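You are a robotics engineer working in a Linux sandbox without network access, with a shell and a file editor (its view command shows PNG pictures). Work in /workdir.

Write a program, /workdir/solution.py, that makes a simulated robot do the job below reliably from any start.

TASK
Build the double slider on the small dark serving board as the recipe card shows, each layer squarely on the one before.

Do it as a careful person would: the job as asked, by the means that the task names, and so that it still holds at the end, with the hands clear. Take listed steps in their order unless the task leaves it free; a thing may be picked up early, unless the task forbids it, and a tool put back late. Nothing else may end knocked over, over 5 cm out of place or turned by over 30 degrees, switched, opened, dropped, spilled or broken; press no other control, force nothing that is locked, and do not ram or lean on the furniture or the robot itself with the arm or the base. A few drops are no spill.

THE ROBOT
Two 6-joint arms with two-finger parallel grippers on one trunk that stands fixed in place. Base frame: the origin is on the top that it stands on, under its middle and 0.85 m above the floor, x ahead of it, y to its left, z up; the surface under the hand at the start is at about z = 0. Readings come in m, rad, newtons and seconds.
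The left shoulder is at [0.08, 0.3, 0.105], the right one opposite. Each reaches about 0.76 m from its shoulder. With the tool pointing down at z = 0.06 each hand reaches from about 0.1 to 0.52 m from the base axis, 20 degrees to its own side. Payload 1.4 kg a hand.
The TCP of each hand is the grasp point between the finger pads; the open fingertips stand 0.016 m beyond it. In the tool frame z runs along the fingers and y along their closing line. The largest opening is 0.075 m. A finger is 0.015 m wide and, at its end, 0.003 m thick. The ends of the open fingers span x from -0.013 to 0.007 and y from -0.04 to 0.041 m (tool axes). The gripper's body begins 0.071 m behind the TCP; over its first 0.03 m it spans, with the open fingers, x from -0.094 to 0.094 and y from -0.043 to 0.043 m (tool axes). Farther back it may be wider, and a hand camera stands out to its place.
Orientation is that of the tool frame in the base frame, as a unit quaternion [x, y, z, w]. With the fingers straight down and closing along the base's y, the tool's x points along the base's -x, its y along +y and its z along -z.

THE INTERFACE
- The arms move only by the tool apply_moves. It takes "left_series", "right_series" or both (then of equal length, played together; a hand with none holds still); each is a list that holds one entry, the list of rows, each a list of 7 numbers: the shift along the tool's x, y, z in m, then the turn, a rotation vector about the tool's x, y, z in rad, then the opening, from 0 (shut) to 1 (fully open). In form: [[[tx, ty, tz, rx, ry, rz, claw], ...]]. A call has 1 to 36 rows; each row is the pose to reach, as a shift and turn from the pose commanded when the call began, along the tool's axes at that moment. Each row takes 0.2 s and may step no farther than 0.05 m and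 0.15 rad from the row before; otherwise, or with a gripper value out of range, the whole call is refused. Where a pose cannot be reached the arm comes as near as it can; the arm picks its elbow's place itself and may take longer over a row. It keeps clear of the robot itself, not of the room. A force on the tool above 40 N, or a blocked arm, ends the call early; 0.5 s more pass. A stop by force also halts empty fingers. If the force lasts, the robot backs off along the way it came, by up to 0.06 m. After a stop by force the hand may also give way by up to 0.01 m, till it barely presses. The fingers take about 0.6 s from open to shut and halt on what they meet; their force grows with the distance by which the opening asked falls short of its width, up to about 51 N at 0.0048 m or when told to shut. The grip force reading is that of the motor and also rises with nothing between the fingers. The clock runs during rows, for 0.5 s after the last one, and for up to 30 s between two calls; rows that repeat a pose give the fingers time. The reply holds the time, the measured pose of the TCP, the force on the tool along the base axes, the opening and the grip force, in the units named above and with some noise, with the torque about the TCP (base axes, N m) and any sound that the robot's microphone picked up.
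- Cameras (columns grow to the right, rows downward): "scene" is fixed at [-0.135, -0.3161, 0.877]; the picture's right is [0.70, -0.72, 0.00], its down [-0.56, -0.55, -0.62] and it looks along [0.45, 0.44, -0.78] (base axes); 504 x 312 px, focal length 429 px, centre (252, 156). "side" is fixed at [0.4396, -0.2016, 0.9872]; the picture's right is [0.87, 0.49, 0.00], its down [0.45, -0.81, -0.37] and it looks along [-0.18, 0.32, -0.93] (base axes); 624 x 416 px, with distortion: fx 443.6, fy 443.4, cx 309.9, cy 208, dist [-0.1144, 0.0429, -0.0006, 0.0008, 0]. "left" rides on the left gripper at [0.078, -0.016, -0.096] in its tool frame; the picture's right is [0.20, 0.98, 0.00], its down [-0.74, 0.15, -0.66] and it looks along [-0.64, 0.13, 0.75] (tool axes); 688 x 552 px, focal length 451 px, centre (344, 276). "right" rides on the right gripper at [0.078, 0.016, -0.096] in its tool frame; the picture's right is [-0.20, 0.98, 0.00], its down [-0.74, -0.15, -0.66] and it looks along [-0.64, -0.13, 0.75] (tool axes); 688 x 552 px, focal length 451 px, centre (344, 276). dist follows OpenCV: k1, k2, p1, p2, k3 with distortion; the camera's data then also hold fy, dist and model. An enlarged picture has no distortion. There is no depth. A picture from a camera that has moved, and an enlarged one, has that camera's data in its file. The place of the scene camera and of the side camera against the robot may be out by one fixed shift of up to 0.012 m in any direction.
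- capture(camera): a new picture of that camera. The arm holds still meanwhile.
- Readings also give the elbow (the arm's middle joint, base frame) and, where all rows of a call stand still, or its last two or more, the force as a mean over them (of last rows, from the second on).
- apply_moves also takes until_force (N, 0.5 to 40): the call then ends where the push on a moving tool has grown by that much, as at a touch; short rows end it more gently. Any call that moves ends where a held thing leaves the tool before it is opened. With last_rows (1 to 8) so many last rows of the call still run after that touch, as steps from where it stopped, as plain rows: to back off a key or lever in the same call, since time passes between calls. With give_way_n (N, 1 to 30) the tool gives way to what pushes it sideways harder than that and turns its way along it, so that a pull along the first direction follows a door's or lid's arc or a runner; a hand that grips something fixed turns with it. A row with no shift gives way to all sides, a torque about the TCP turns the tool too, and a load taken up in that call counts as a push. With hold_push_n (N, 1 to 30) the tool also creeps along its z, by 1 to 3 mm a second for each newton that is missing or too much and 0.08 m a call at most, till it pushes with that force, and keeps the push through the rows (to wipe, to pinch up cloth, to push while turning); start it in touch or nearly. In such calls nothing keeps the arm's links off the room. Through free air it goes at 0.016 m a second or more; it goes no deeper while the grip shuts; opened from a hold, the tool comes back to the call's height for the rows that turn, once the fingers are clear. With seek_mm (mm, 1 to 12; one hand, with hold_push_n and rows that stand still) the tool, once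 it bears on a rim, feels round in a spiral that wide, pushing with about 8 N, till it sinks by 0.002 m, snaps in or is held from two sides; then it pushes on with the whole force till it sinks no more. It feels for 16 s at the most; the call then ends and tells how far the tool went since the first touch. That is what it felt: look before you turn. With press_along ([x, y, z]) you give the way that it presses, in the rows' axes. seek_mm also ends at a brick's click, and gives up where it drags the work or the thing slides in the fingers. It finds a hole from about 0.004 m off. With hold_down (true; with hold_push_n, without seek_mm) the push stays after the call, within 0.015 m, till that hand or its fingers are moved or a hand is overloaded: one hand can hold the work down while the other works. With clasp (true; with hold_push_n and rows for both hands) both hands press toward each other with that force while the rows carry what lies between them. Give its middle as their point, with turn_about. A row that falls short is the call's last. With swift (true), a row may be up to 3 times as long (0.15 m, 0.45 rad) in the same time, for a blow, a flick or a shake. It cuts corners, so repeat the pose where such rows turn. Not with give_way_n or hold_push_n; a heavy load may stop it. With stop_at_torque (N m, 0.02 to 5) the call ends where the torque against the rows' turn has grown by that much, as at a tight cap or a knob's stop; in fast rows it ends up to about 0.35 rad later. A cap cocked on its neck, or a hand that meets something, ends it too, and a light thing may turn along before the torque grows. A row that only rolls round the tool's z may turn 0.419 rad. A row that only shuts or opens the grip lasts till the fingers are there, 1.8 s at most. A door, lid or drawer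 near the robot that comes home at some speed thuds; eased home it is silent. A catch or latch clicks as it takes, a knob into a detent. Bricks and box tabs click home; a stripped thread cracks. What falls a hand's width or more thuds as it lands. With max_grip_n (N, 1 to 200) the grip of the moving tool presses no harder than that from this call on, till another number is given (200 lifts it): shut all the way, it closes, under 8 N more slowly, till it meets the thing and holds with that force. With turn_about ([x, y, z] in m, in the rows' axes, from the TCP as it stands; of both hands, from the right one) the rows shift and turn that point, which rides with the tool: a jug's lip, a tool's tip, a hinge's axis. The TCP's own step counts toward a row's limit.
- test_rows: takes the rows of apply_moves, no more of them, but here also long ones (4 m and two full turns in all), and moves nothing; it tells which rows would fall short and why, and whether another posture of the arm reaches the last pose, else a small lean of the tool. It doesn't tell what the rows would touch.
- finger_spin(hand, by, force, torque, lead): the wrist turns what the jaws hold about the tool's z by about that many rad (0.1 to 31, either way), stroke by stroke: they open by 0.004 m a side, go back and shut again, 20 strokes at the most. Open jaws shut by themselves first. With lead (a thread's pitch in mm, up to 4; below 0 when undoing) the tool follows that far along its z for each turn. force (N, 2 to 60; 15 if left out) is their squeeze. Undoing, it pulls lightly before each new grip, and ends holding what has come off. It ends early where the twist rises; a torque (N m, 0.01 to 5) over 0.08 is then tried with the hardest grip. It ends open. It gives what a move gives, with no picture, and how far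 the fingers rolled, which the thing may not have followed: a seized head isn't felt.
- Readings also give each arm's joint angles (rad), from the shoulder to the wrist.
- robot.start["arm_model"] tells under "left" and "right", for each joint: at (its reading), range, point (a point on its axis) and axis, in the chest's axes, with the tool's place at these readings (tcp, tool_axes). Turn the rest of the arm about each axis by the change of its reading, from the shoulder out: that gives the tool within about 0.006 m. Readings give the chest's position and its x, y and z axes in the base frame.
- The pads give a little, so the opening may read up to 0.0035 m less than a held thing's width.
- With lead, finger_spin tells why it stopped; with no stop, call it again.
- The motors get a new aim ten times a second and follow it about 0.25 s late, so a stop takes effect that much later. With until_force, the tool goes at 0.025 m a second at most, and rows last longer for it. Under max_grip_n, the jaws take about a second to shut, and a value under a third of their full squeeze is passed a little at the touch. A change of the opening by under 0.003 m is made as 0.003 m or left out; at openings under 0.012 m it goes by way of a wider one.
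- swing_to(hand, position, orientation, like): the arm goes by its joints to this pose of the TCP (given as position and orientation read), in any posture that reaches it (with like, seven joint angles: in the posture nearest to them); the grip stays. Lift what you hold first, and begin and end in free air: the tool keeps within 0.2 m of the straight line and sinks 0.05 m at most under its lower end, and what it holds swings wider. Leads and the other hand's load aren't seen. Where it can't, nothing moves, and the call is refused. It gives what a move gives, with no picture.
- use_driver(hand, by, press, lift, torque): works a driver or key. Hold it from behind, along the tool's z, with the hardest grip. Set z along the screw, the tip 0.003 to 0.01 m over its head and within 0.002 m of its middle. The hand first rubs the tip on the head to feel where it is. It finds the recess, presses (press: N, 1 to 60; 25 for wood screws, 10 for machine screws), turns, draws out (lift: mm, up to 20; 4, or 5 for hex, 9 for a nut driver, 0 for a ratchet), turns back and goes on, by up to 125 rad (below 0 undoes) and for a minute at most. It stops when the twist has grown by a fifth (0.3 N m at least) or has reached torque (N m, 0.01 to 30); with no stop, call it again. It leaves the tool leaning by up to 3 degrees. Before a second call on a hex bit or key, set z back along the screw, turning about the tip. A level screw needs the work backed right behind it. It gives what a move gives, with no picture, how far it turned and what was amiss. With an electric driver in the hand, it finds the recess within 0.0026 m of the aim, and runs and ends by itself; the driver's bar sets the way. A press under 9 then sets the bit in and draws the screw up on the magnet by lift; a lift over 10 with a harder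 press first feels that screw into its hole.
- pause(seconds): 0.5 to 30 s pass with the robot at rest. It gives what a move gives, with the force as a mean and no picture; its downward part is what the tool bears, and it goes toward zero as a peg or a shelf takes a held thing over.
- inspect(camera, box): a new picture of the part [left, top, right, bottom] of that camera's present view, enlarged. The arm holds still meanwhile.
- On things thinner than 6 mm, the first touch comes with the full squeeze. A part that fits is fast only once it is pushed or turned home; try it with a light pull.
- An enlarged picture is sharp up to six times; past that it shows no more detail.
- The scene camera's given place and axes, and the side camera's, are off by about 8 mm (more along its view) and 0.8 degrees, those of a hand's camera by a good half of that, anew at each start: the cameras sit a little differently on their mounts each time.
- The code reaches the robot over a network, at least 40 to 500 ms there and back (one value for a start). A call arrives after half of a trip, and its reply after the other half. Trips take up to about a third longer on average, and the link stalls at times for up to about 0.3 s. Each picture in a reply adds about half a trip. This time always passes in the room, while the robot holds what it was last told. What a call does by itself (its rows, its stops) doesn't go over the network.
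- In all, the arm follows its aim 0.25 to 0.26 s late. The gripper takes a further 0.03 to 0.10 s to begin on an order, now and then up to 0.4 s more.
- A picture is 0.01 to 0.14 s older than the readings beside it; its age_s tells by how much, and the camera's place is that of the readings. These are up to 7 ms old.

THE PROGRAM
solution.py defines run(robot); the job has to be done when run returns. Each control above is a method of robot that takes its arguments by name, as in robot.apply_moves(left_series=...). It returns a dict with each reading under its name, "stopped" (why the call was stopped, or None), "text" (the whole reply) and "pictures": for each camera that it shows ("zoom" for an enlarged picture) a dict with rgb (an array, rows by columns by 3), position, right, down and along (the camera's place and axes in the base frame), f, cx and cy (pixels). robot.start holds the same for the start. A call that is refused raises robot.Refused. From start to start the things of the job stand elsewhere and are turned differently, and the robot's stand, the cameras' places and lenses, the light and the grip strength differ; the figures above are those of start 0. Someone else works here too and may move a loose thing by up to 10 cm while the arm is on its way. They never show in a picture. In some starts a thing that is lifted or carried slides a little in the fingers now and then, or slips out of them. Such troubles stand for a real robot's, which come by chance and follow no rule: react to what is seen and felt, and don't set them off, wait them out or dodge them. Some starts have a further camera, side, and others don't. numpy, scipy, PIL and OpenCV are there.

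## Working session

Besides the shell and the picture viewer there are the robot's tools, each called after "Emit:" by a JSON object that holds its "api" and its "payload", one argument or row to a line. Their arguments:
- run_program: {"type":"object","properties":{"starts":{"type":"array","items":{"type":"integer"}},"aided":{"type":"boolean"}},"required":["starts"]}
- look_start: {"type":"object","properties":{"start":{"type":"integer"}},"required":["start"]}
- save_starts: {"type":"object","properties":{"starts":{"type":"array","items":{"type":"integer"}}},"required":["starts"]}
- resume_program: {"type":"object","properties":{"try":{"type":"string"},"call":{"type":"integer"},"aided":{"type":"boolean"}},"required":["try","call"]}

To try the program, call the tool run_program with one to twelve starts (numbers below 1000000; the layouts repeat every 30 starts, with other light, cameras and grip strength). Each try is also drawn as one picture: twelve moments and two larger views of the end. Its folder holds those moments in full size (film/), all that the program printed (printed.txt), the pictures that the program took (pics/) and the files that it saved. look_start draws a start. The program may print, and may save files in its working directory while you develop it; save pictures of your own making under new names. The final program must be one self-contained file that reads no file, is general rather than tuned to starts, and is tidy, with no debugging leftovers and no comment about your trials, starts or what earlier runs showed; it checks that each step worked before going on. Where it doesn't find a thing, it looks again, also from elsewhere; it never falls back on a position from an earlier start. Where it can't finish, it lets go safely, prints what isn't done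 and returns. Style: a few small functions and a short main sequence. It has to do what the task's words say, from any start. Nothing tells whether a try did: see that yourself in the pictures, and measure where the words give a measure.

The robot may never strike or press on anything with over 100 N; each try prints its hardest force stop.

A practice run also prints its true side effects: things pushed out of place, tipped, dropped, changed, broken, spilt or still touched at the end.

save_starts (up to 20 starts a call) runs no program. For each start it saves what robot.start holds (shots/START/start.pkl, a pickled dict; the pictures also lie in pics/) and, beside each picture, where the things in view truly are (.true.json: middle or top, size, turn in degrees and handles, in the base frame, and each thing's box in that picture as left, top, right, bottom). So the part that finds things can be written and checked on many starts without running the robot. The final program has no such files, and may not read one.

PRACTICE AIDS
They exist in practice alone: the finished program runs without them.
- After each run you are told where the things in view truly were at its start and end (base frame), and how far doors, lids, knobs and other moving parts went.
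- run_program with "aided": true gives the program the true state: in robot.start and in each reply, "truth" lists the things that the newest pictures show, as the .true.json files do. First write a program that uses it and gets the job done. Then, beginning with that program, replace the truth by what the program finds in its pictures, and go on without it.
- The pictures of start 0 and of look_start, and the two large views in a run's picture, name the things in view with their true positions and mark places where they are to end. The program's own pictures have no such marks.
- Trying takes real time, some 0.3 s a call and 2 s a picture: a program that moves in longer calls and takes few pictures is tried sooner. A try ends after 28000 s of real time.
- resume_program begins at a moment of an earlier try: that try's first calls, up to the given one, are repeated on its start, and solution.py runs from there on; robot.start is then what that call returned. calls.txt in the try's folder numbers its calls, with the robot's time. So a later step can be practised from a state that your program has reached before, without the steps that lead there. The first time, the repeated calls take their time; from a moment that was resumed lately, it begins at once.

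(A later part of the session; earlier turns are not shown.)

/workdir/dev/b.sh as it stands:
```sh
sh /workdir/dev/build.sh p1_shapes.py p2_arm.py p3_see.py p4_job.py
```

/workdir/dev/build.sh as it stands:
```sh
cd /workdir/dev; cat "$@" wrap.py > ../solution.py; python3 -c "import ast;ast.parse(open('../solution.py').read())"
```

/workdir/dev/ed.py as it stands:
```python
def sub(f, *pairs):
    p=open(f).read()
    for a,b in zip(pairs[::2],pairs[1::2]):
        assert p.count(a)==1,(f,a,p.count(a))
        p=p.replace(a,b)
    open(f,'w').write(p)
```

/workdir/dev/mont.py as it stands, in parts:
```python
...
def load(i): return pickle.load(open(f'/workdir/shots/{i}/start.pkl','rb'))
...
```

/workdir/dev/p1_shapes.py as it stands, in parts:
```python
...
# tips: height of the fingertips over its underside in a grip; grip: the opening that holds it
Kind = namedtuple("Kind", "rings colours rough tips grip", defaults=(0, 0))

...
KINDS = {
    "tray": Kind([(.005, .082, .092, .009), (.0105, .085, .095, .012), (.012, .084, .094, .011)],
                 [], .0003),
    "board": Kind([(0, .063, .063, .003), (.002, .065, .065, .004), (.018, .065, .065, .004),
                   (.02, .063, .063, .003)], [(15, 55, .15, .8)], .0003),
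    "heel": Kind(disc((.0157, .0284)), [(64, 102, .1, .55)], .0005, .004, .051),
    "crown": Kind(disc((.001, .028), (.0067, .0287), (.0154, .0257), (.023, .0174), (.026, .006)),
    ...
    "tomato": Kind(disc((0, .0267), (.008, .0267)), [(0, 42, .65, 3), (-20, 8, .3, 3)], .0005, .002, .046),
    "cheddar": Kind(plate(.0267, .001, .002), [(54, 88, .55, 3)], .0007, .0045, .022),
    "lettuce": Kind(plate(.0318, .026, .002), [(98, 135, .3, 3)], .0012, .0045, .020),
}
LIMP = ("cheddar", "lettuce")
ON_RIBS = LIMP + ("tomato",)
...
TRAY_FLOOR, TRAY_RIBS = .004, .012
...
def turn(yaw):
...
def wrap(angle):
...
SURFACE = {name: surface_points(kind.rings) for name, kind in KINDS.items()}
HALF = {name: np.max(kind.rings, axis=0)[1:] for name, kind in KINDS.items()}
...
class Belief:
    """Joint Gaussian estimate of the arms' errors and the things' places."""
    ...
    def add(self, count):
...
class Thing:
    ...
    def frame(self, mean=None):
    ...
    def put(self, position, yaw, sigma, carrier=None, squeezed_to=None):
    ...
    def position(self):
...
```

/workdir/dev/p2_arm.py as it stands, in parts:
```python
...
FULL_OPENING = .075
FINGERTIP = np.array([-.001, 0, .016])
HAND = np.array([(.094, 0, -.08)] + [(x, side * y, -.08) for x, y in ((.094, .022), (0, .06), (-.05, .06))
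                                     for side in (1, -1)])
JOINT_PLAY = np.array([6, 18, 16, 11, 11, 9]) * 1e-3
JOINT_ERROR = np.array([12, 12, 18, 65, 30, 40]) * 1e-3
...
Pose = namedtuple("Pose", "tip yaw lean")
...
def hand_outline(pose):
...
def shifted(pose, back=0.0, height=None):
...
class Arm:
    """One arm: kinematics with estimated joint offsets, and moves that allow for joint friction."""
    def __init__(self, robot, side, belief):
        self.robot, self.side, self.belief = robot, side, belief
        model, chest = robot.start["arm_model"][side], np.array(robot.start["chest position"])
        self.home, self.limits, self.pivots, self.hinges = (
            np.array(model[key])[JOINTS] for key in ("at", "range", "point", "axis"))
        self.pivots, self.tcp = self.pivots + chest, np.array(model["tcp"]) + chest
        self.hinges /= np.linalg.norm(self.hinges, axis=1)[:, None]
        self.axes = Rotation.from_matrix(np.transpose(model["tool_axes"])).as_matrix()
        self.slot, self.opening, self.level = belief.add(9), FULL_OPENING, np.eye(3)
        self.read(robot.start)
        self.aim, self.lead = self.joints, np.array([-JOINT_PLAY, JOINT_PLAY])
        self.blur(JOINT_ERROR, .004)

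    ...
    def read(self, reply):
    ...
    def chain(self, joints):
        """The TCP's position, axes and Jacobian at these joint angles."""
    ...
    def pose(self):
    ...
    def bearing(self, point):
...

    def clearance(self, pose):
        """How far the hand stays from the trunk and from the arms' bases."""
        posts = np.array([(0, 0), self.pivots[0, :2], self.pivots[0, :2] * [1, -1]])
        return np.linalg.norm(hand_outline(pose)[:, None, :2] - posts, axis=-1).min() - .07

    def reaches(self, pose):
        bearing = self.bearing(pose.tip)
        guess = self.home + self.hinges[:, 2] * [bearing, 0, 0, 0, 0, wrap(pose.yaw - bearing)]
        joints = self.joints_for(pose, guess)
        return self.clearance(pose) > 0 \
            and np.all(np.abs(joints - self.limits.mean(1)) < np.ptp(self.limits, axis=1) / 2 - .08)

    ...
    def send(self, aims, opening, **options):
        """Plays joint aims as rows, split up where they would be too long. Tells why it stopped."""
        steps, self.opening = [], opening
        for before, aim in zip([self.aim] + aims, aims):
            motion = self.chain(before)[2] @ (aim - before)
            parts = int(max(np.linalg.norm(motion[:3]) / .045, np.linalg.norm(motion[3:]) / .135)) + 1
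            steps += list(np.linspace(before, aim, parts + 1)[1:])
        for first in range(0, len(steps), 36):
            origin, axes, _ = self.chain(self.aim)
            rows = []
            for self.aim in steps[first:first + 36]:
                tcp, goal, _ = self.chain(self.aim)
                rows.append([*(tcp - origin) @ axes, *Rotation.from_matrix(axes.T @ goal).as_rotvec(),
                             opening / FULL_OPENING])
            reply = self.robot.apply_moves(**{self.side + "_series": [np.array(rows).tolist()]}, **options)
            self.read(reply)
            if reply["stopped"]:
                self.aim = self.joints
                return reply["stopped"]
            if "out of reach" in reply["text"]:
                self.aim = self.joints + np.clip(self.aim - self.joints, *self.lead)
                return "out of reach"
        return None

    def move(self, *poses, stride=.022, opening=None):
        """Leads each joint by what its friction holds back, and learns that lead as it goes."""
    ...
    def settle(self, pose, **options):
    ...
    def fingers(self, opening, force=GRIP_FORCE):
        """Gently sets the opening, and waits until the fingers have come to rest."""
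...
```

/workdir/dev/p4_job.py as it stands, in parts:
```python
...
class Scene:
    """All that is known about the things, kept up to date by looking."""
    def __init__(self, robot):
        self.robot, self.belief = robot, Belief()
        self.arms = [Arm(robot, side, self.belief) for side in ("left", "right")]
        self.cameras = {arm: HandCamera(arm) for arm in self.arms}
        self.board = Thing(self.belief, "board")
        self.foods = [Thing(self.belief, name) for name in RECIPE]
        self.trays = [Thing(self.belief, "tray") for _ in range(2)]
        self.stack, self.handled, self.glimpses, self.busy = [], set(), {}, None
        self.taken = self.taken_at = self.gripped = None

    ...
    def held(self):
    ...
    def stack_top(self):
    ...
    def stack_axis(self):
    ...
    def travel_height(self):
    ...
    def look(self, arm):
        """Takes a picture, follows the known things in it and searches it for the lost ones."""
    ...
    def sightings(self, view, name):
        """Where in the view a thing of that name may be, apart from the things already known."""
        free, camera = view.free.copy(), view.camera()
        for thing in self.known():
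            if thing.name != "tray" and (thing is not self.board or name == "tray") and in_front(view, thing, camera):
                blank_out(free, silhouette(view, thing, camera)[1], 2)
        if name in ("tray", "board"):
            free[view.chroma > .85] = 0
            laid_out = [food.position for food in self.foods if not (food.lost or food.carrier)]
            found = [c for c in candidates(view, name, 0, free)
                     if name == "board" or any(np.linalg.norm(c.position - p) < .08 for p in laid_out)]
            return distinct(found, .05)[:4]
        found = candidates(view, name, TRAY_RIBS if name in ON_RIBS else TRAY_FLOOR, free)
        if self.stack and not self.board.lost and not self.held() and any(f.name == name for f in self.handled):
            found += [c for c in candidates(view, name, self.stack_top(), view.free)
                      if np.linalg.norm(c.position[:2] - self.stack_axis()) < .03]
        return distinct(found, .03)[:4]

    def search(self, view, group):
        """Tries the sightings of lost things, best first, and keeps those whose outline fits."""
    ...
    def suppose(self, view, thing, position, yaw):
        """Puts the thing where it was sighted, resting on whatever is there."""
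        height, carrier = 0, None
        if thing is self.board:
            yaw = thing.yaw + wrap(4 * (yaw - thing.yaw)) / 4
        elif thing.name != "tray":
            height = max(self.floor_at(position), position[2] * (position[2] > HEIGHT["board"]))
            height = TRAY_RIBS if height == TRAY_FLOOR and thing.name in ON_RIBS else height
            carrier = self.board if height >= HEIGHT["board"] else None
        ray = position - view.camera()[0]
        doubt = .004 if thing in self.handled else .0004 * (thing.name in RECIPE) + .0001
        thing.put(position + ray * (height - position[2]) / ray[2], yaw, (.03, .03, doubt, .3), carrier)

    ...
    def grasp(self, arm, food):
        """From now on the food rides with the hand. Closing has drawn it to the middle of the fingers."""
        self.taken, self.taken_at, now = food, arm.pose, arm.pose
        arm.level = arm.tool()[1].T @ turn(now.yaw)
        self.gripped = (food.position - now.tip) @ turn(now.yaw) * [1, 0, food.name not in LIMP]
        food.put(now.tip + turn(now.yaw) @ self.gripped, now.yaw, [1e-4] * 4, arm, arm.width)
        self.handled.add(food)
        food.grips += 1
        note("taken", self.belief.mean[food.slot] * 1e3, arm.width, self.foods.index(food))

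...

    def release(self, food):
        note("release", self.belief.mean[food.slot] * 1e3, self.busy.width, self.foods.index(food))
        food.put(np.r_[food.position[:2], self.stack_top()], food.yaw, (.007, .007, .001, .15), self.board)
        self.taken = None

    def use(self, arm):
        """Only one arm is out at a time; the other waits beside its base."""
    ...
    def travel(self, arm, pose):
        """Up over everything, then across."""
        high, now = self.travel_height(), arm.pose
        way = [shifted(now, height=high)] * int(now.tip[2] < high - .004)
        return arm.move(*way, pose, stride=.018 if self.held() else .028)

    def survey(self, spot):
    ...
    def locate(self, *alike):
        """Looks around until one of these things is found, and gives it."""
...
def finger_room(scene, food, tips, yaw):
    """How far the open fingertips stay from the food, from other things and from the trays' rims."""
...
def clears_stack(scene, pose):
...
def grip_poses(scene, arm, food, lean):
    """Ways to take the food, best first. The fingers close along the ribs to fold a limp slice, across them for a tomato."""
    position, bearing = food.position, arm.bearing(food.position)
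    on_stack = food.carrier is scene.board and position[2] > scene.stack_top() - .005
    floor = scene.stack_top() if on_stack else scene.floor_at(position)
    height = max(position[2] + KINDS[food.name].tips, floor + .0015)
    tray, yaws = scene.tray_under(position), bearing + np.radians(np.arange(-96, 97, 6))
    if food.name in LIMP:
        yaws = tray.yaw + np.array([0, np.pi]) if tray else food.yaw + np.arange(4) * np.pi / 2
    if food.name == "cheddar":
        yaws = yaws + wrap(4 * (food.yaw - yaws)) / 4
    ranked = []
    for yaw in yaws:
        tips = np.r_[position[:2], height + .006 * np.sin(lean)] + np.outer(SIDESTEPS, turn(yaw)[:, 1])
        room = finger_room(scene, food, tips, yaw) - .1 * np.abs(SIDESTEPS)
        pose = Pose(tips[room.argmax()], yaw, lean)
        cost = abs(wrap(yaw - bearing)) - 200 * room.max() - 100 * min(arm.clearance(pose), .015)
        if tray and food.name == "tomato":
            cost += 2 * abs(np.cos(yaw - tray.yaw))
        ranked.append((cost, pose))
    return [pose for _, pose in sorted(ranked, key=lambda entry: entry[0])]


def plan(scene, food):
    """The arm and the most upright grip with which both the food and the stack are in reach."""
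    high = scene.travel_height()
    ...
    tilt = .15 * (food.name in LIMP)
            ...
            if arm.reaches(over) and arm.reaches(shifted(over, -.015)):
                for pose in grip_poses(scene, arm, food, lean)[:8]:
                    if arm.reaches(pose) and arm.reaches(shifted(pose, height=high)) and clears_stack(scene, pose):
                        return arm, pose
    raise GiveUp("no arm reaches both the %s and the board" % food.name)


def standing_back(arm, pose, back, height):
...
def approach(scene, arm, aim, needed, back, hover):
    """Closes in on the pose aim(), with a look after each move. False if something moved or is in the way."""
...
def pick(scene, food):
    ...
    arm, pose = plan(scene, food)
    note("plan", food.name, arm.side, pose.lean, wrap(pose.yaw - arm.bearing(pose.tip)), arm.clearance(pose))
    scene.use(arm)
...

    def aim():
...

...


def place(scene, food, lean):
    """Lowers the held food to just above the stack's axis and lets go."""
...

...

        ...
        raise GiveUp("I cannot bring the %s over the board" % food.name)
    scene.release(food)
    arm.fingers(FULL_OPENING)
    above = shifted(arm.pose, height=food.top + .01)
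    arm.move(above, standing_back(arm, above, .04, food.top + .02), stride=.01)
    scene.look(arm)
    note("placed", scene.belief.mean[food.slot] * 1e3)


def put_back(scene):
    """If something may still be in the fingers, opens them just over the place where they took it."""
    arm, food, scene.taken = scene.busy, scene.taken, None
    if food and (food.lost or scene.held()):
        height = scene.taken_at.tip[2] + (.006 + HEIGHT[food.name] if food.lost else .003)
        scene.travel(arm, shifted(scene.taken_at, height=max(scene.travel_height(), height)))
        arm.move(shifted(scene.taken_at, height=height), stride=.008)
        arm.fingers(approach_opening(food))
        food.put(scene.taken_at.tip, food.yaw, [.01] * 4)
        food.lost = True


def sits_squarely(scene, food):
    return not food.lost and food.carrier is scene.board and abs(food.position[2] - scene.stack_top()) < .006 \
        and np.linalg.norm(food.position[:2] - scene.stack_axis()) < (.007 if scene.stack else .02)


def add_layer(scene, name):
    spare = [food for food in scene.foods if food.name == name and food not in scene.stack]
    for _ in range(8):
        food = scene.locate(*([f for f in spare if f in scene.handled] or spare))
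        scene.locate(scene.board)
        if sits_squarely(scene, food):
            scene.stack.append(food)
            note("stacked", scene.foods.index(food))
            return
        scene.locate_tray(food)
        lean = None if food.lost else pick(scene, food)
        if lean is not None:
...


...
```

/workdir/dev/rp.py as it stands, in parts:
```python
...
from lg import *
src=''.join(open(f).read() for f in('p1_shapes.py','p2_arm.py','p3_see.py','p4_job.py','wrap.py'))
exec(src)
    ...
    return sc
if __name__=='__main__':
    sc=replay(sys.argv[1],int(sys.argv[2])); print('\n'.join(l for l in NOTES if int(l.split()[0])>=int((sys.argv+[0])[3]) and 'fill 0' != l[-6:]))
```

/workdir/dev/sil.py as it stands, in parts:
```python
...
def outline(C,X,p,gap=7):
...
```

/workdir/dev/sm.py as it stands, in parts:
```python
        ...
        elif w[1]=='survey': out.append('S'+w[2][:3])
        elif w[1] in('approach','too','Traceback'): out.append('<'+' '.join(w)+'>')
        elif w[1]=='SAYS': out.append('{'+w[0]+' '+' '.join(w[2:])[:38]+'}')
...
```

```bash
cd /workdir/dev; python3 - <<'E'
import pickle,numpy as np,collections,re
P=pickle.load(open('/workdir/runs/031_start44/probe.pkl','rb'))
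n=0
for p in P:
    if 'every row' not in p[4]:
        n+=1
        if n<6: print(len(p[0]),p[1].round(3),round(p[2],2),p[3],p[4][:900],'\n')
print(n)
print(collections.Counter(re.sub(r'[\d.]+','#',l)[:90] for p in P for l in re.split(r'[\n;]',p[4])).most_common(14))
E
```

```text
29 [ 0.048 -0.023  0.057] 0.97 0.0 right hand would fall short: row 26, 27, 28, 29 (row 26: the arm would meet the robot's body; short by 0.005 m and 0.017 rad; no clear posture reaches the last pose from here) 

28 [ 0.072 -0.047  0.04 ] 1.16 0.15 right hand would fall short: row 27, 28 (row 27: the arm would meet the robot's body; short by 0.003 m and 0.017 rad; no clear posture reaches the last pose from here; it does with the tool turned by [0.105, 0.244, 0.035] rad about the base axes) 

31 [ 0.037 -0.083  0.028] 0.29 0.0 right hand would fall short: row 31 (row 31: the arm would meet the robot's body; short by 0.01 m and 0.052 rad; no clear posture reaches the last pose from here) 

32 [ 0.035 -0.021  0.065] 0.06 0.45 right hand would fall short: row 20, 21, 22, 23, 24, 25, 26, 27, 28, 29, 30, 31, 32 (row 20: the arm would meet the robot's body; short by 0.011 m and 0.035 rad; no clear posture reaches the last pose from here) 

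32 [ 0.032 -0.016  0.056] 3.13 0.3 right hand would fall short: row 29, 30, 31, 32 (row 29: the arm would meet the robot's body; short by 0.003 m and 0.017 rad; no clear posture reaches the last pose from here) 

103
[('every row is in reach', 297), (' short by # m and # rad', 103), (' no clear posture reaches the last pose from here', 57), (' no clear posture reaches the last pose from here)', 42), (' it does with the tool turned by [-#, #, #] rad about the base axes)', 20), (' it does with the tool turned by [#, #, #] rad about the base axes)', 17), ("right hand would fall short: row #, # (row #: the arm would meet the robot's body", 13), ("right hand would fall short: row #, #, #, # (row #: the arm would meet the robot's body", 12), ("right hand would fall short: row #, #, #, #, # (row #: the arm would meet the robot's body", 12), ("right hand would fall short: row # (row #: the arm would meet the robot's body", 11), ("right hand would fall short: row #, #, # (row #: the arm would meet the robot's body", 11), ("right hand would fall short: row #, #, #, #, #, #, # (row #: the arm would meet the robot'", 11), ("right hand would fall short: row #, #, #, #, #, # (row #: the arm would meet the robot's b", 10), (' it does with the tool turned by [-#, #, -#] rad about the base axes)', 9)]
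```

```bash
cd /workdir/dev; cat > col.py <<'E'
import pickle,numpy as np,re,sys
sys.path.insert(0,'.')
exec(open('p1_shapes.py').read()+open('p2_arm.py').read())
st,L,F=pickle.load(open('/workdir/runs/031_start44/log.pkl','rb'))
class R: start=st
arm=Arm(R,'right',Belief())
P=pickle.load(open('/workdir/runs/031_start44/probe.pkl','rb'))
J=[];Y=[];B=[]
for path,tip,yaw,lean,txt in P:
    m=re.search(r'short: row (\d+)',txt); k=int(m.group(1))-1 if m else len(path)
    for i in range(len(path)-25,min(k+1,len(path))):
        J.append(path[i]);Y.append(i==k);B.append((yaw-arm.bearing(tip),lean,i==k-1 and m is not None))
J=np.array(J);Y=np.array(Y);B=np.array(B)
T=[arm.chain(j) for j in J]
tcp=np.array([t[0] for t in T]);ax=np.array([t[1] for t in T])
if __name__=='__main__':
    import matplotlib; matplotlib.use('Agg'); import matplotlib.pyplot as plt
    f,a=plt.subplots(2,4,figsize=(18,9))
    for c,l in enumerate((0,.15,.3,.45)):
        s=np.isclose(B[:,1],l)
        yaw=np.arctan2(-ax[:,0,1],ax[:,1,1]); 
        for r,ang in enumerate((yaw,J[:,0])):
            d=-tcp[:,:2]; u=d[:,0]*np.cos(ang)+d[:,1]*np.sin(ang); v=-d[:,0]*np.sin(ang)+d[:,1]*np.cos(ang)
            a[r,c].plot(u[s&~Y],v[s&~Y],'.',c='0.8',ms=3); a[r,c].scatter(u[s&Y],v[s&Y],c=B[s&Y,0],cmap='jet',vmin=-1.7,vmax=1.7,zorder=5); a[r,c].set_xlim(-.17,.17);a[r,c].set_ylim(-.17,.17);a[r,c].grid();a[r,c].set_title('%s lean %s'%(['hand','arm'][r],l))
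    plt.tight_layout();plt.savefig('m.png',dpi=70)
E
python3 col.py
```

```text
Traceback (most recent call last):
  File "/workdir/dev/col.py", line 17, in <module>
    import matplotlib; matplotlib.use('Agg'); import matplotlib.pyplot as plt
    ^^^^^^^^^^^^^^^^^
ModuleNotFoundError: No module named 'matplotlib'
```

View /workdir/dev/m.png

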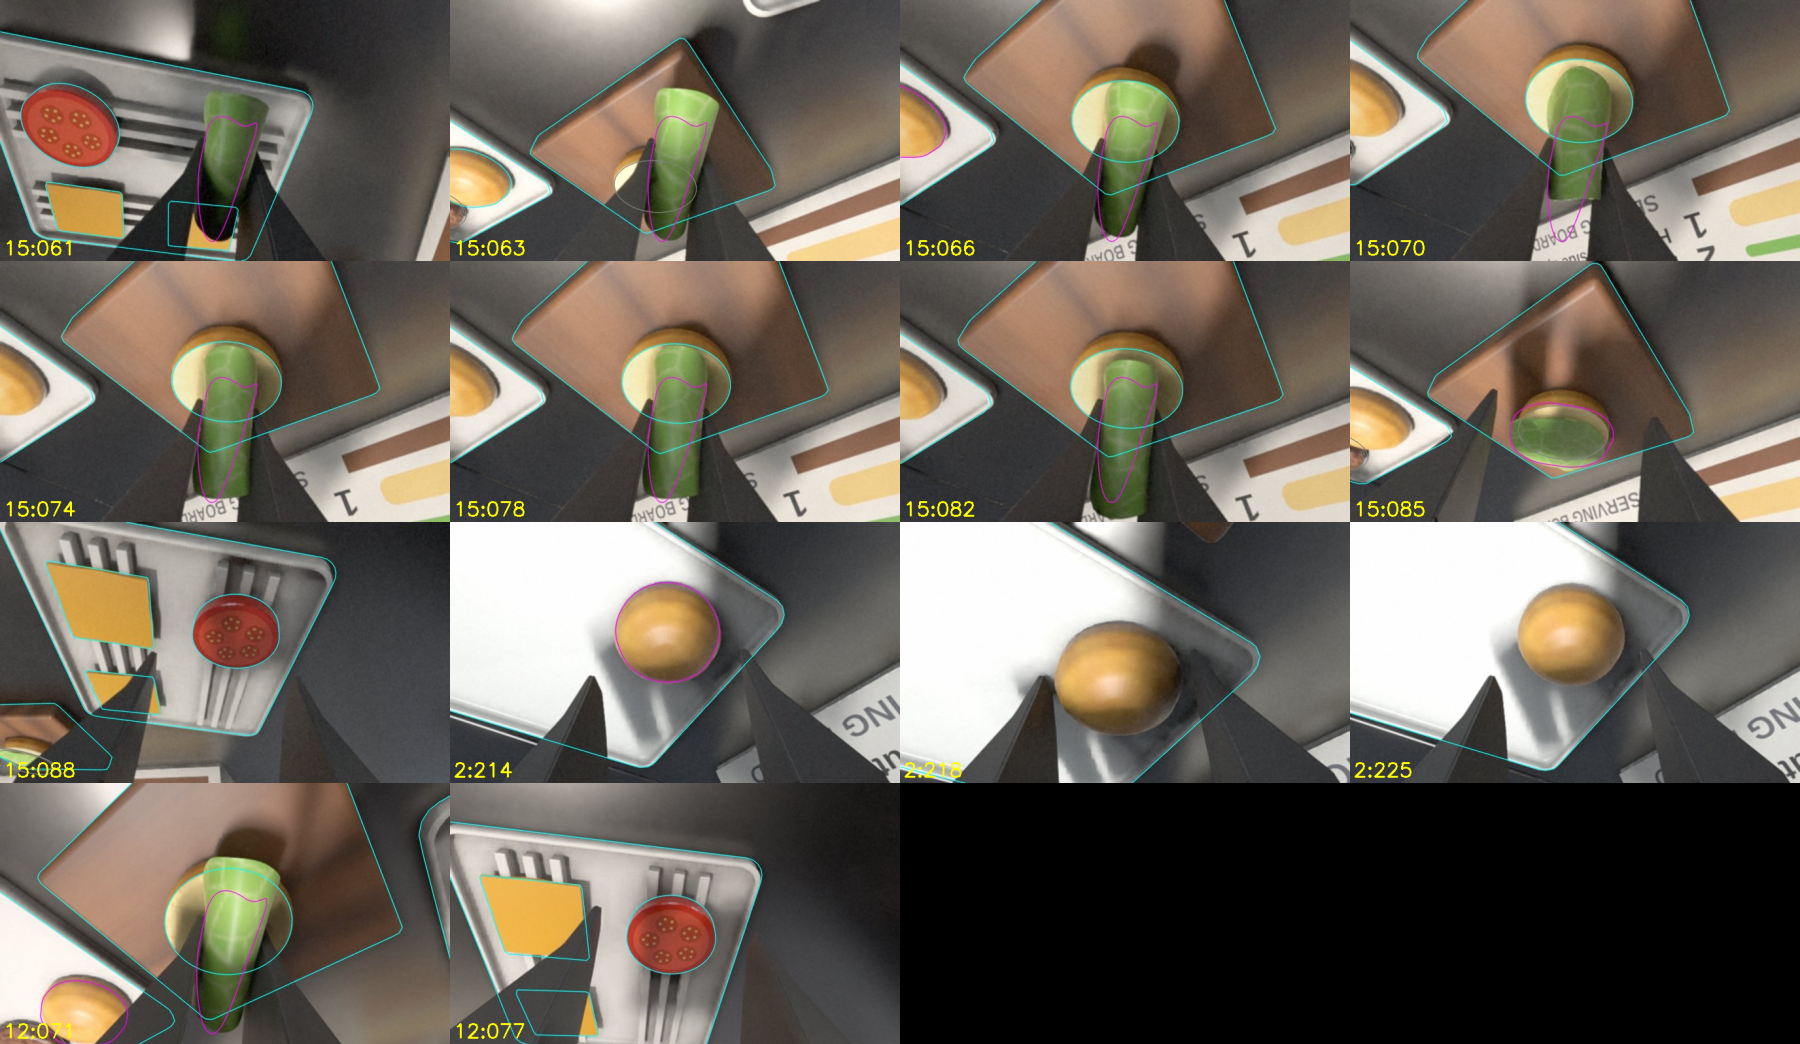

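```bash
cd /workdir/dev; python3 - <<'E'
s=open('col.py').read()
s=s[:s.index("if __name__")]+'''if __name__=='__main__':
    rows=[]
    yaw=np.arctan2(-ax[:,0,1],ax[:,1,1])
    for ang in (yaw,J[:,0]):
        ims=[]
        for l in (0,.15,.3,.45):
            s=np.isclose(B[:,1],l); im=np.full((400,400,3),255,np.uint8)
            for g in range(0,400,50): im[g,:]=im[:,g]=220
            im[200,:]=im[:,200]=0
            d=-tcp[:,:2]; u=d[:,0]*np.cos(ang)+d[:,1]*np.sin(ang); v=-d[:,0]*np.sin(ang)+d[:,1]*np.cos(ang)
            px=np.c_[200+u*1250,200-v*1250].astype(int)
            for p in px[s&~Y]: cv2.circle(im,tuple(map(int,p)),1,(170,170,170),-1)
            for p,b in zip(px[s&Y],B[s&Y,0]): cv2.circle(im,tuple(map(int,p)),4,tuple(map(int,cv2.applyColorMap(np.uint8([[(b+1.7)/3.4*255]]),2)[0,0])),-1)
            ims.append(im)
        rows.append(np.hstack(ims))
    cv2.imwrite('m.png',np.vstack(rows))
'''
open('col.py','w').write(s)
E
python3 col.py
```

```text
(no output)
```

View /workdir/dev/m.png

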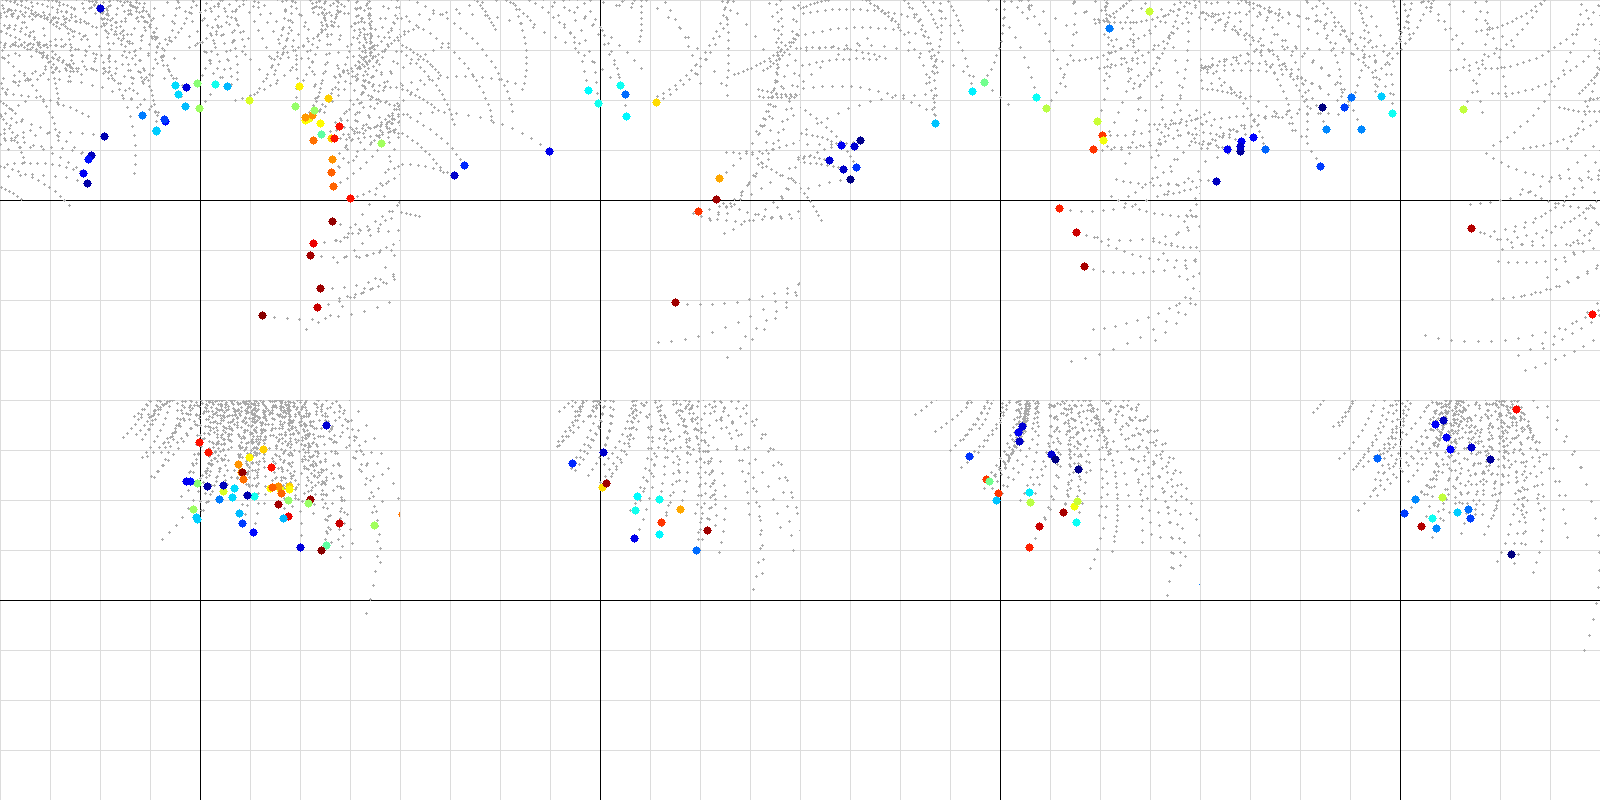

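```bash
cd /workdir/dev
cat > so.py <<'E'
"""so.py RUN.. : true offsets of the released slices from the heel, in the hand's axes (mm)"""
import sys,glob,pickle,re,numpy as np
from scipy.spatial.transform import Rotation as R
np.set_printoptions(precision=1,suppress=True,linewidth=200)
names=['heel','lettuce','tomato','patty','cheddar','patty','cheddar','crown']
want=sys.argv[1].split(',')
for run in sys.argv[2:]:
  for d in sorted(glob.glob(f'/workdir/runs/{run}*')):
    st,L,F=pickle.load(open(d+'/log.pkl','rb'))
    if 'truth' not in L[0][2]: continue
    N=[l.split() for l in open(d+'/notes.txt')]; lean=None
    for i,w in enumerate(N):
        if len(w)>4 and w[1]=='plan': lean=float(w[4])
        if len(w)>1 and w[1]=='taken': tk=re.findall(r'-?[\d.]+',' '.join(w).split('[')[1])[:1]; t0=L[int(w[0])-1][2]['time_s']
        if len(w)>1 and w[1]=='release' and names[int(w[-1])] in want:
            nm=names[int(w[-1])]; n=int(w[0]); pl=next(x for x in N[i:] if len(x)>1 and x[1]=='placed'); m=int(pl[0])
            fr=[f for f in F if f[0]<=n][-1]; tcp,ax=fr[2]; yaw=np.arctan2(-ax[0,1],ax[1,1]); u=np.array([np.cos(yaw),np.sin(yaw)]); v=np.array([-u[1],u[0]])
            def off(k):
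                T=L[k-1][2]['truth']; h=[t for t in T if 'heel' in t['name']] or [t for t in T if 'board' in t['name']]
                b=np.array(h[0]['centre']); c=[t for t in T if nm in t['name'] and np.linalg.norm((t['centre']-b)[:2])<.05]
                if not c: return np.array([99,99.]),None
                c=max(c,key=lambda t:t['centre'][2]); e=(c['centre']-b)[:2]*1e3; return np.array([e@u,e@v]),c
            a,c=off(m); b,_=off(fr[0])
            fp=[f for f in F if f[0]==m][0][3]; he=[x for x in fp if x[0]=='heel'][0][1]; me=min([x for x in fp if x[0]==nm],key=lambda x:np.linalg.norm((x[1]-he)[:2])-x[1][2]*.5,default=(0,he*9))[1]; e=(me-he)[:2]*1e3
            print(d[14:],nm[:3],fr[1][0],'lean %.2f>%.2f'%(lean,np.arcsin(ax[:2,2]@u)),'t %.0f'%(L[n-1][2]['time_s']-t0),'grip x',tk[0],'before',b,'after',a,'seen',np.array([e@u,e@v]),{k:v for k,v in (c or {}).items() if 'open' in k})
E
python3 so.py lettuce 026 030; python3 so.py cheddar 030
```

```text
Traceback (most recent call last):
  File "/workdir/dev/so.py", line 25, in <module>
    print(d[14:],nm[:3],fr[1][0],'lean %.2f>%.2f'%(lean,np.arcsin(ax[:2,2]@u)),'t %.0f'%(L[n-1][2]['time_s']-t0),'grip x',tk[0],'before',b,'after',a,'seen',np.array([e@u,e@v]),{k:v for k,v in (c or {}).items() if 'open' in k})
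                                                                                         ~~~~~~~~~^^^^^^^^^^
KeyError: 'time_s'
Traceback (most recent call last):
  File "/workdir/dev/so.py", line 25, in <module>
    print(d[14:],nm[:3],fr[1][0],'lean %.2f>%.2f'%(lean,np.arcsin(ax[:2,2]@u)),'t %.0f'%(L[n-1][2]['time_s']-t0),'grip x',tk[0],'before',b,'after',a,'seen',np.array([e@u,e@v]),{k:v for k,v in (c or {}).items() if 'open' in k})
                                                                                         ~~~~~~~~~^^^^^^^^^^
KeyError: 'time_s'
```

```bash
cd /workdir/dev; sed -i "s/L\[n-1\]\[2\]\['time_s'\]/L[n][2]['time_s']/" so.py; python3 so.py lettuce 026 030; python3 so.py cheddar 030
```

```text
026_start12 let l lean 0.00>0.00 t 18 grip x 1.3 before [-7.  -1.7] after [-6.3 -1. ] seen [-5.5 -1.2] {'lies_open': 1.0}
026_start13 let r lean 0.00>-0.00 t 22 grip x 0.6 before [-4.1  0.4] after [-0.9  0.3] seen [0.4 0.7] {'lies_open': 1.0}
026_start15 let l lean 0.00>0.25 t 39 grip x 0.3 before [-4.9 -1. ] after [12.2 -2.8] seen [ 2.5 -0.8] {'lies_open': 1.0}
026_start2 let r lean 0.00>-0.00 t 20 grip x 0.2 before [ 0.8 -1.1] after [ 0.4 -4.1] seen [ 0.9 -3.1] {'lies_open': 1.0}
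026_start6 let l lean 0.00>0.00 t 18 grip x -0.4 before [-0.6  1.3] after [-1.6  1.6] seen [-1.4  0.5] {'lies_open': 1.0}
026_start9 let l lean 0.00>0.00 t 24 grip x 0.3 before [-2.1  0.9] after [ 1.  -4.3] seen [ 1.1 -3.5] {'lies_open': 1.0}
030_start30 let l lean 0.15>0.15 t 27 grip x 0.8 before [-4.1 -1.3] after [-2.7 -3.1] seen [-3.  -2.2] {'lies_open': 1.0}
030_start31 let l lean 0.15>0.16 t 20 grip x 1. before [-0.9  0.5] after [-1.6  6.9] seen [-0.5  6.2] {'lies_open': 1.0}
030_start33 let l lean 0.15>0.15 t 19 grip x 0.3 before [-1.4 -0.2] after [ 3. -6.] seen [ 3.6 -6.4] {'lies_open': 1.0}
030_start44 let r lean 0.15>0.16 t 17 grip x 1.1 before [ 3.7 -1.5] after [-1.7 -6.9] seen [-0.3 -6.9] {'lies_open': 1.0}
030_start46 let l lean 0.15>0.15 t 23 grip x 1.2 before [0.6 0.8] after [ 1.9 -2.5] seen [ 3.3 -2.7] {'lies_open': 1.0}
030_start47 let l lean 0.15>0.15 t 23 grip x 0.2 before [-4.2 -0.8] after [ 2.2 -0.3] seen [ 1.7 -0. ] {'lies_open': 1.0}
030_start30 che l lean 0.15>0.15 t 23 grip x 0.4 before [ 2.2 -2.3] after [ 2.7 -1.4] seen [ 1.8 -0.9] {'lies_open': 1.0}
030_start30 che l lean 0.15>0.15 t 20 grip x 0.7 before [-0.5 -0.9] after [-0.5 -0.9] seen [-0.9  0.5] {'lies_open': 1.0}
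030_start31 che l lean 0.15>0.15 t 18 grip x -2. before [1.9 1.2] after [1.  1.7] seen [1.  0.9] {'lies_open': 1.0}
030_start31 che l lean 0.15>0.15 t 20 grip x -1.4 before [ 3.1 -0.7] after [3.6 0.1] seen [3.1 0.1] {'lies_open': 1.0}
030_start33 che l lean 0.15>0.15 t 28 grip x -0.9 before [2.8 0.4] after [2.8 0.4] seen [1.9 0.2] {'lies_open': 1.0}
030_start33 che l lean 0.15>0.15 t 21 grip x 0.5 before [1.2 1.6] after [1.2 1.6] seen [0.4 2. ] {'lies_open': 1.0}
030_start46 che l lean 0.15>0.15 t 22 grip x -0.2 before [1.4 0.3] after [1.9 1.1] seen [2.1 0.9] {'lies_open': 1.0}
030_start46 che l lean 0.15>0.20 t 27 grip x 0.8 before [2.8 0.6] after [2.2 3.3] seen [1.2 3.9] {'lies_open': 1.0}
030_start47 che l lean 0.15>0.15 t 20 grip x -0.6 before [1.9 1.1] after [1.1 1.7] seen [0.2 1.4] {'lies_open': 1.0}
030_start47 che l lean 0.15>0.15 t 20 grip x 0.7 before [2.8 0.6] after [1.9 1.1] seen [2.5 1.8] {'lies_open': 1.0}
```

```bash
cd /workdir/dev; python3 - <<'E'
from ed import sub
sub('p2_arm.py','''HAND = np.array([(.094, 0, -.08)] + [(x, side * y, -.08) for x, y in ((.094, .022), (0, .06), (-.05, .06))
                                     for side in (1, -1)])''','''HAND = np.array([(x, side * y, -.08) for x, y in ((.094, 0), (.094, .022), (0, .05), (-.05, .045), (-.05, 0))
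                 for side in (1, -1)])''',
'''        self.slot, self.opening, self.level = belief.add(9), FULL_OPENING, np.eye(3)
''','''        self.slot, self.opening, self.level, self.caution = belief.add(9), FULL_OPENING, np.eye(3), 0
''',
'''    def clearance(self, pose):
        """How far the hand stays from the trunk and from the arms' bases."""
        posts = np.array([(0, 0), self.pivots[0, :2], self.pivots[0, :2] * [1, -1]])
        return np.linalg.norm(hand_outline(pose)[:, None, :2] - posts, axis=-1).min() - .07
''','''    def clearance(self, outline):
        """How far the hand stays from the trunk and from the arms' bases."""
        posts = np.array([(0, 0), self.pivots[0, :2], self.pivots[0, :2] * [1, -1]])
        return np.linalg.norm(outline[:, None, :2] - posts, axis=-1).min() - .07
''',
'''    def reaches(self, pose):
        bearing''','''    def reaches(self, pose):
        """The hand must be clear both where it truly is and where the motors take it to be."""
        bearing''',
'''        return self.clearance(pose) > 0 \\
''','''        tcp, axes, _ = self.chain(joints)
        return self.clearance(hand_outline(pose)) > -.01 and self.clearance(tcp + HAND @ axes.T) > self.caution \\
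''',
'''                self.aim = self.joints + np.clip(self.aim - self.joints, *self.lead)
''','''                self.aim = self.joints + np.clip(self.aim - self.joints, *self.lead)
                self.caution = min(self.caution + .003, .015)
''')
sub('p4_job.py','min(arm.clearance(pose), .015)','min(arm.clearance(hand_outline(pose)), .015)',
'wrap(pose.yaw - arm.bearing(pose.tip)), arm.clearance(pose))','wrap(pose.yaw - arm.bearing(pose.tip)), arm.clearance(hand_outline(pose)))',
'''        """Up over everything, then across."""
        high, now = self.travel_height(), arm.pose
        way = [shifted(now, height=high)] * int(now.tip[2] < high - .004)
        return arm.move(*way, pose, stride=.018 if self.held() else .028)
''','''        """Up over everything, then across; farther out if the robot's own body is in the way."""
        high, now, stride = self.travel_height(), arm.pose, .018 if self.held() else .028
        way = [shifted(now, height=high)] * int(now.tip[2] < high - .004)
        if arm.move(*way, pose, stride=stride) == "out of reach" and min(arm.pose.tip[0], pose.tip[0]) < .2:
            detour = [p._replace(tip=np.r_[max(p.tip[0], .2), p.tip[1], max(p.tip[2], high)]) for p in (arm.pose, pose)]
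            arm.move(*detour, pose, stride=stride)
''')
E
ls ../shots; cat > pl.py <<'E'
"""offline planner check over saved layouts (true places), mirrored and shifted, with random joint errors"""
import pickle,glob,json,sys,numpy as np
src=''.join(open(f).read() for f in ('p1_shapes.py','p2_arm.py','p3_see.py','p4_job.py'))
note=lambda *a:None
exec(src)
from multiprocessing import Pool
def one(job):
    n,mirror,seed=job
    st=pickle.load(open(f'../shots/{n}/start.pkl','rb')); T={}
    for f in glob.glob(f'../shots/{n}/pics/*.true.json'):
        j=json.load(open(f)); j=j if isinstance(j,list) else j.get('things',j)
        for t in j: T[t['name'],tuple(np.round(t['centre'],2))]=t
    class R: start=st
    sc=Scene(R); rng=np.random.default_rng(seed+n*10); m=np.array([1,mirror,1]); sh=np.r_[rng.normal(0,.008,2)*(seed>0),0]
    for a in sc.arms:
        e=rng.normal(0,1,6)*JOINT_ERROR*(seed>0); sc.belief.mean[a.slot][:6]=e
        sc.belief.mean[a.slot][6:]=-a.chain(a.joints)[2][:3]@e+rng.normal(0,.004,3)*(seed>0)
    for t in T.values():
        p=np.array(t['centre'])*m+sh; yaw=np.radians(t.get('turn',t.get('turned_deg',0)) or 0)*mirror
        if 'board' in t['name']: sc.board.put(p*[1,1,0],yaw,[1e-3]*4)
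        if 'tray' in t['name']: sc.trays['garnish' in t['name']].put(p*[1,1,0],yaw,[1e-3]*4)
    for t in T.values():
        p=np.array(t['centre'])*m+sh
        f=next((f for f in sc.foods if f.lost and f.name in t['name']),None)
        if f: p[2]=TRAY_RIBS if f.name in ON_RIBS else TRAY_FLOOR; f.put(p,sc.trays[1].yaw,[1e-3]*4)
    out=[]
    if sc.board.lost: return job,['no board']
    for f in sc.foods:
        if f.lost: out.append(f.name[:3]+'?'); continue
        try:
            a,p=plan(sc,f); sw=wrap(p.yaw-a.bearing(p.tip)); room=finger_room(sc,f,p.tip[None],p.yaw)[0]
            if p.lean>.16 or abs(sw)>1.3 or room<0: out.append('%s %s%.2f/%.1f r%.0f'%(f.name[:3],a.side[0],p.lean,sw,room*1e3))
        except GiveUp: out.append('!!!'+f.name+str(f.position.round(3))+str(sc.board.position.round(3)))
        f.put(np.r_[sc.stack_axis(),sc.stack_top()],0,[1e-3]*4,sc.board); sc.stack.append(f)
    return job,out
if __name__=='__main__':
    jobs=[(n,m,s) for n in range(20) for m,s in eval(sys.argv[1])]
    with Pool() as P:
        for j,o in P.map(one,jobs):
            if o: print(j,*o,sep=' | ')
E
python3 -c "
import json,glob;print(open(glob.glob('/workdir/shots/14/pics/*scene.true.json')[0]).read()[-700:])"; nproc
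```

```text
0
1
10
11
12
13
14
15
16
17
18
19
2
3
4
5
6
7
8
9
 [293, 209, 323, 234]}, {"name": "serving board", "centre": [0.334, -0.189, 0.01], "size": [0.13, 0.13, 0.02], "yaw": -45.0, "tilt": 0, "foot_top_z": [0.0, 0.02], "box": [235, 160, 307, 206]}, {"name": "bun tray", "centre": [0.461, -0.319, 0.006], "size": [0.17, 0.19, 0.012], "yaw": -42.0, "tilt": 0, "foot_top_z": [0.0, 0.012], "box": [235, 202, 358, 291]}, {"name": "recipe card", "centre": [0.562, -0.023, 0.133], "size": [0.42, 0.193, 0.265], "yaw": -41.0, "tilt": 0, "foot_top_z": [0.0, 0.265], "box": [321, 28, 504, 258]}, {"name": "garnish tray", "centre": [0.14, -0.089, 0.006], "size": [0.17, 0.19, 0.012], "yaw": -47.0, "tilt": 0, "foot_top_z": [0.0, 0.012], "box": [184, 110, 266, 157]}]}
2
```

```bash
cd /workdir/dev; sed -i "s/t.get('turn',t.get('turned_deg',0))/t.get('yaw',0)/" pl.py; time OMP_NUM_THREADS=1 python3 pl.py "[(1,0),(1,1),(-1,2)]"
```

```text
(0, 1, 0) | let l0.15/-1.5 r4
(0, 1, 1) | let l0.15/-1.5 r4
(0, -1, 2) | let r0.15/1.5 r4
(2, 1, 0) | che r0.15/1.5 r4 | pat r0.20/0.0 r6 | che r0.15/1.5 r4
(2, 1, 1) | che r0.15/1.4 r4 | che r0.15/1.5 r4
(2, -1, 2) | che l0.15/-1.4 r4 | pat l0.25/0.0 r6 | che l0.15/-1.4 r4 | !!!crown[0.468 0.291 0.004][0.323 0.25  0.   ]
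(3, -1, 2) | tom r0.20/-0.7 r6
(9, 1, 0) | pat r0.20/-0.0 r6 | cro r0.20/0.1 r7
(9, 1, 1) | pat r0.20/0.3 r6 | pat r0.20/-0.0 r6 | cro r0.25/0.0 r6
(9, -1, 2) | cro l0.20/0.0 r6
(10, 1, 0) | let l0.15/-1.3 r4
(11, -1, 2) | tom r0.20/-0.9 r6
(12, 1, 0) | let l0.15/-1.4 r4
(12, 1, 1) | let l0.15/-1.4 r4
(12, -1, 2) | let r0.15/1.4 r4 | che r0.60/1.2 r4
(13, 1, 0) | che r0.15/1.5 r4 | che r0.15/1.5 r4
(13, 1, 1) | tom r0.30/0.0 r6 | che r0.15/1.5 r4 | che r0.15/1.5 r4
(13, -1, 2) | che l0.15/-1.5 r4 | pat l0.20/0.0 r6 | che l0.15/-1.6 r4
(14, 1, 0) | che r0.15/1.3 r4
(14, 1, 1) | tom r0.20/0.6 r6
(15, 1, 0) | let l0.15/-1.4 r4 | tom l0.25/0.3 r6 | che l0.20/-1.0 r4 | che l0.20/-1.1 r4
(15, 1, 1) | let l0.15/-1.3 r4 | tom l0.20/0.3 r6
(15, -1, 2) | let r0.15/1.4 r4 | tom r0.30/-0.3 r6 | che r0.20/1.1 r4
(16, 1, 1) | let l0.15/-1.3 r4 | tom l0.20/0.3 r6
(18, 1, 0) | tom l0.20/0.4 r6
(18, 1, 1) | tom l0.20/0.5 r6
(18, -1, 2) | tom r0.25/-0.4 r6 | che r0.20/1.0 r4
(19, 1, 0) | let l0.15/1.5 r4 | che l0.15/-1.4 r4
(19, 1, 1) | let l0.15/1.5 r4 | che l0.15/-1.4 r4
(19, -1, 2) | let r0.15/-1.5 r4 | che r0.15/1.3 r4
real	0m7.521s
user	0m14.049s
sys	0m0.226s
```

```bash
cd /workdir/dev; python3 - <<'E'
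from ed import sub
sub('p4_job.py',
'''                for pose in grip_poses(scene, arm, food, lean)[:8]:
                    if arm.reaches(pose) and arm.reaches(shifted(pose, height=high)) and clears_stack(scene, pose):
''','''                for pose in [p for p in grip_poses(scene, arm, food, lean) if clears_stack(scene, p)][:8]:
                    if arm.reaches(pose) and arm.reaches(shifted(pose, height=high)):
''',
'self.stack, self.handled, self.glimpses, self.busy = [], set(), {}, None','self.stack, self.glimpses, self.busy = [], {}, None',
'any(f.name == name for f in self.handled)','any(f.grips for f in self.foods if f.name == name)',
'if thing in self.handled else','if thing.grips else',
'        self.handled.add(food)\n','',
'''    arm.fingers(FULL_OPENING)
    above = shifted(arm.pose, height=food.top + .01)
    arm.move(above, standing_back(arm, above, .04, food.top + .02), stride=.01)
    scene.look(arm)
    note("placed", scene.belief.mean[food.slot] * 1e3)
''','''    arm.fingers(FULL_OPENING)
    review(scene, food)
    note("placed", scene.belief.mean[food.slot] * 1e3)


def review(scene, food):
    """Rises clear of the stack and looks at how its top layer lies."""
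    arm = scene.busy
    above = shifted(arm.pose, height=food.top + .01)
    arm.move(above, standing_back(arm, above, .04, food.top + .02), stride=.01)
    scene.look(arm)


def nudge(scene, food):
    """Pushes a slice by its edge toward the stack's axis, with the shut fingertips."""
    arm, offset = scene.busy, food.position[:2] - scene.stack_axis()
    outward, yaw = np.r_[offset / np.linalg.norm(offset), 0], arm.bearing(food.position)
    edge = np.max(SURFACE[food.name] @ food.frame()[1].T @ outward) + .001
    finger = np.abs(outward @ turn(yaw)) @ [.0065, .003, 0]

    def beside(centre, distance):
        tip = np.r_[centre[:2], scene.stack_top() - .003] + outward * (distance + finger)
        poses = [Pose(tip, yaw, lean) for lean in np.arange(0, .76, .05)]
        return next((p for p in poses if arm.reaches(shifted(p, -.01, tip[2] + .03))), poses[-1])

    note("nudge", offset * 1e3, offset @ turn(yaw)[:2, :2] * 1e3)
    arm.fingers(0)
    if approach(scene, arm, lambda: beside(food.position, edge + .006), [food, scene.board], .04, .014):
        below = HALF[scene.stack[-1].name][0]
        arm.settle(beside(scene.stack_axis(), max(edge, below + .002))._replace(lean=arm.pose.lean), stride=.003)
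        arm.move(beside(scene.stack_axis(), edge + .008)._replace(lean=arm.pose.lean), stride=.004)
        scene.lay_on_stack(food, scene.stack_axis() + offset / 4)
        review(scene, food)
        note("nudged", (food.position[:2] - scene.stack_axis()) * 1e3)
''',
'''    def release(self, food):
        note("release", self.belief.mean[food.slot] * 1e3, self.busy.width, self.foods.index(food))
        food.put(np.r_[food.position[:2], self.stack_top()], food.yaw, (.007, .007, .001, .15), self.board)
''','''    def lay_on_stack(self, food, place):
        food.put(np.r_[place[:2], self.stack_top()], food.yaw, (.007, .007, .001, .15), self.board)
''',
'''    scene.release(food)
''','''    note("release", scene.belief.mean[food.slot] * 1e3, arm.width, scene.foods.index(food))
    scene.lay_on_stack(food, food.position)
''',
'''def sits_squarely(scene, food):
    return not food.lost and food.carrier is scene.board and abs(food.position[2] - scene.stack_top()) < .006 \\
        and np.linalg.norm(food.position[:2] - scene.stack_axis()) < (.007 if scene.stack else .02)
''','''def off_axis(scene, food):
    """How far from the stack's axis the food lies on top of the stack; infinite if it is elsewhere."""
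    if food.lost or food.carrier is not scene.board or abs(food.position[2] - scene.stack_top()) > .006:
        return np.inf
    return np.linalg.norm(food.position[:2] - scene.stack_axis())
''',
'''    for _ in range(8):
        food = scene.locate(*([f for f in spare if f in scene.handled] or spare))
        scene.locate(scene.board)
        if sits_squarely(scene, food):
            scene.stack.append(food)
            note("stacked", scene.foods.index(food))
            return
''','''    slack = KINDS[name].slack
    for arm in scene.arms:
        arm.caution = 0
    for _ in range(12):
        food = scene.locate(*([f for f in spare if f.grips] or spare))
        scene.locate(scene.board)
        miss = off_axis(scene, food)
        if miss < slack:
            scene.stack.append(food)
            note("stacked", scene.foods.index(food))
            return
        slack += .0015 * (miss < .012)
        if name in LIMP and miss < .025:
            nudge(scene, food)
            continue
''')
sub('p1_shapes.py',
'''Kind = namedtuple("Kind", "rings colours rough tips grip", defaults=(0, 0))''','''# slack: how far off the stack's axis it may lie without being set right
Kind = namedtuple("Kind", "rings colours rough tips grip slack", defaults=(0, 0, .007))''',
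'.0005, .004, .051),','.0005, .004, .051, .015),',
'.0007, .0045, .022),','.0007, .0045, .022, .006),',
'.0012, .0045, .020),','.0012, .0045, .020, .004),')
E
grep -n "handled\|sits_sq" p*_*.py | grep -v _v; OMP_NUM_THREADS=1 python3 pl.py "[(1,3),(-1,2),(-1,4),(1,5),(-1,6)]" | grep '!!!\|0\.[4-7]'
python3 - <<'E'
s=open('/workdir/dev/sm.py').read()
s=s.replace("elif w[1] in('approach',","elif w[1] in('nudge','nudged','no','approach',")
open('/workdir/dev/sm.py','w').write(s)
E
sh b.sh
```

```text
(3, -1, 2) | tom r0.20/-0.7 r6
(3, -1, 4) | tom r0.20/-0.7 r6
(5, -1, 6) | tom r0.20/-0.5 r6
(12, -1, 2) | let r0.15/1.4 r4 | che r0.60/1.2 r4
(13, 1, 3) | let r0.25/1.2 r4 | tom r0.45/0.5 r6 | che r0.15/1.5 r4 | che r0.15/1.5 r4
(14, -1, 4) | tom l0.20/-0.6 r6 | che l0.15/-1.3 r4
(18, 1, 3) | tom l0.30/0.4 r6 | che l0.20/-0.9 r4 | che l0.20/-1.0 r4
(18, -1, 2) | tom r0.25/-0.4 r6 | che r0.20/1.0 r4
(18, -1, 4) | tom r0.25/-0.4 r6
(18, 1, 5) | tom l0.25/0.4 r6
(18, -1, 6) | tom r0.25/-0.4 r6
```

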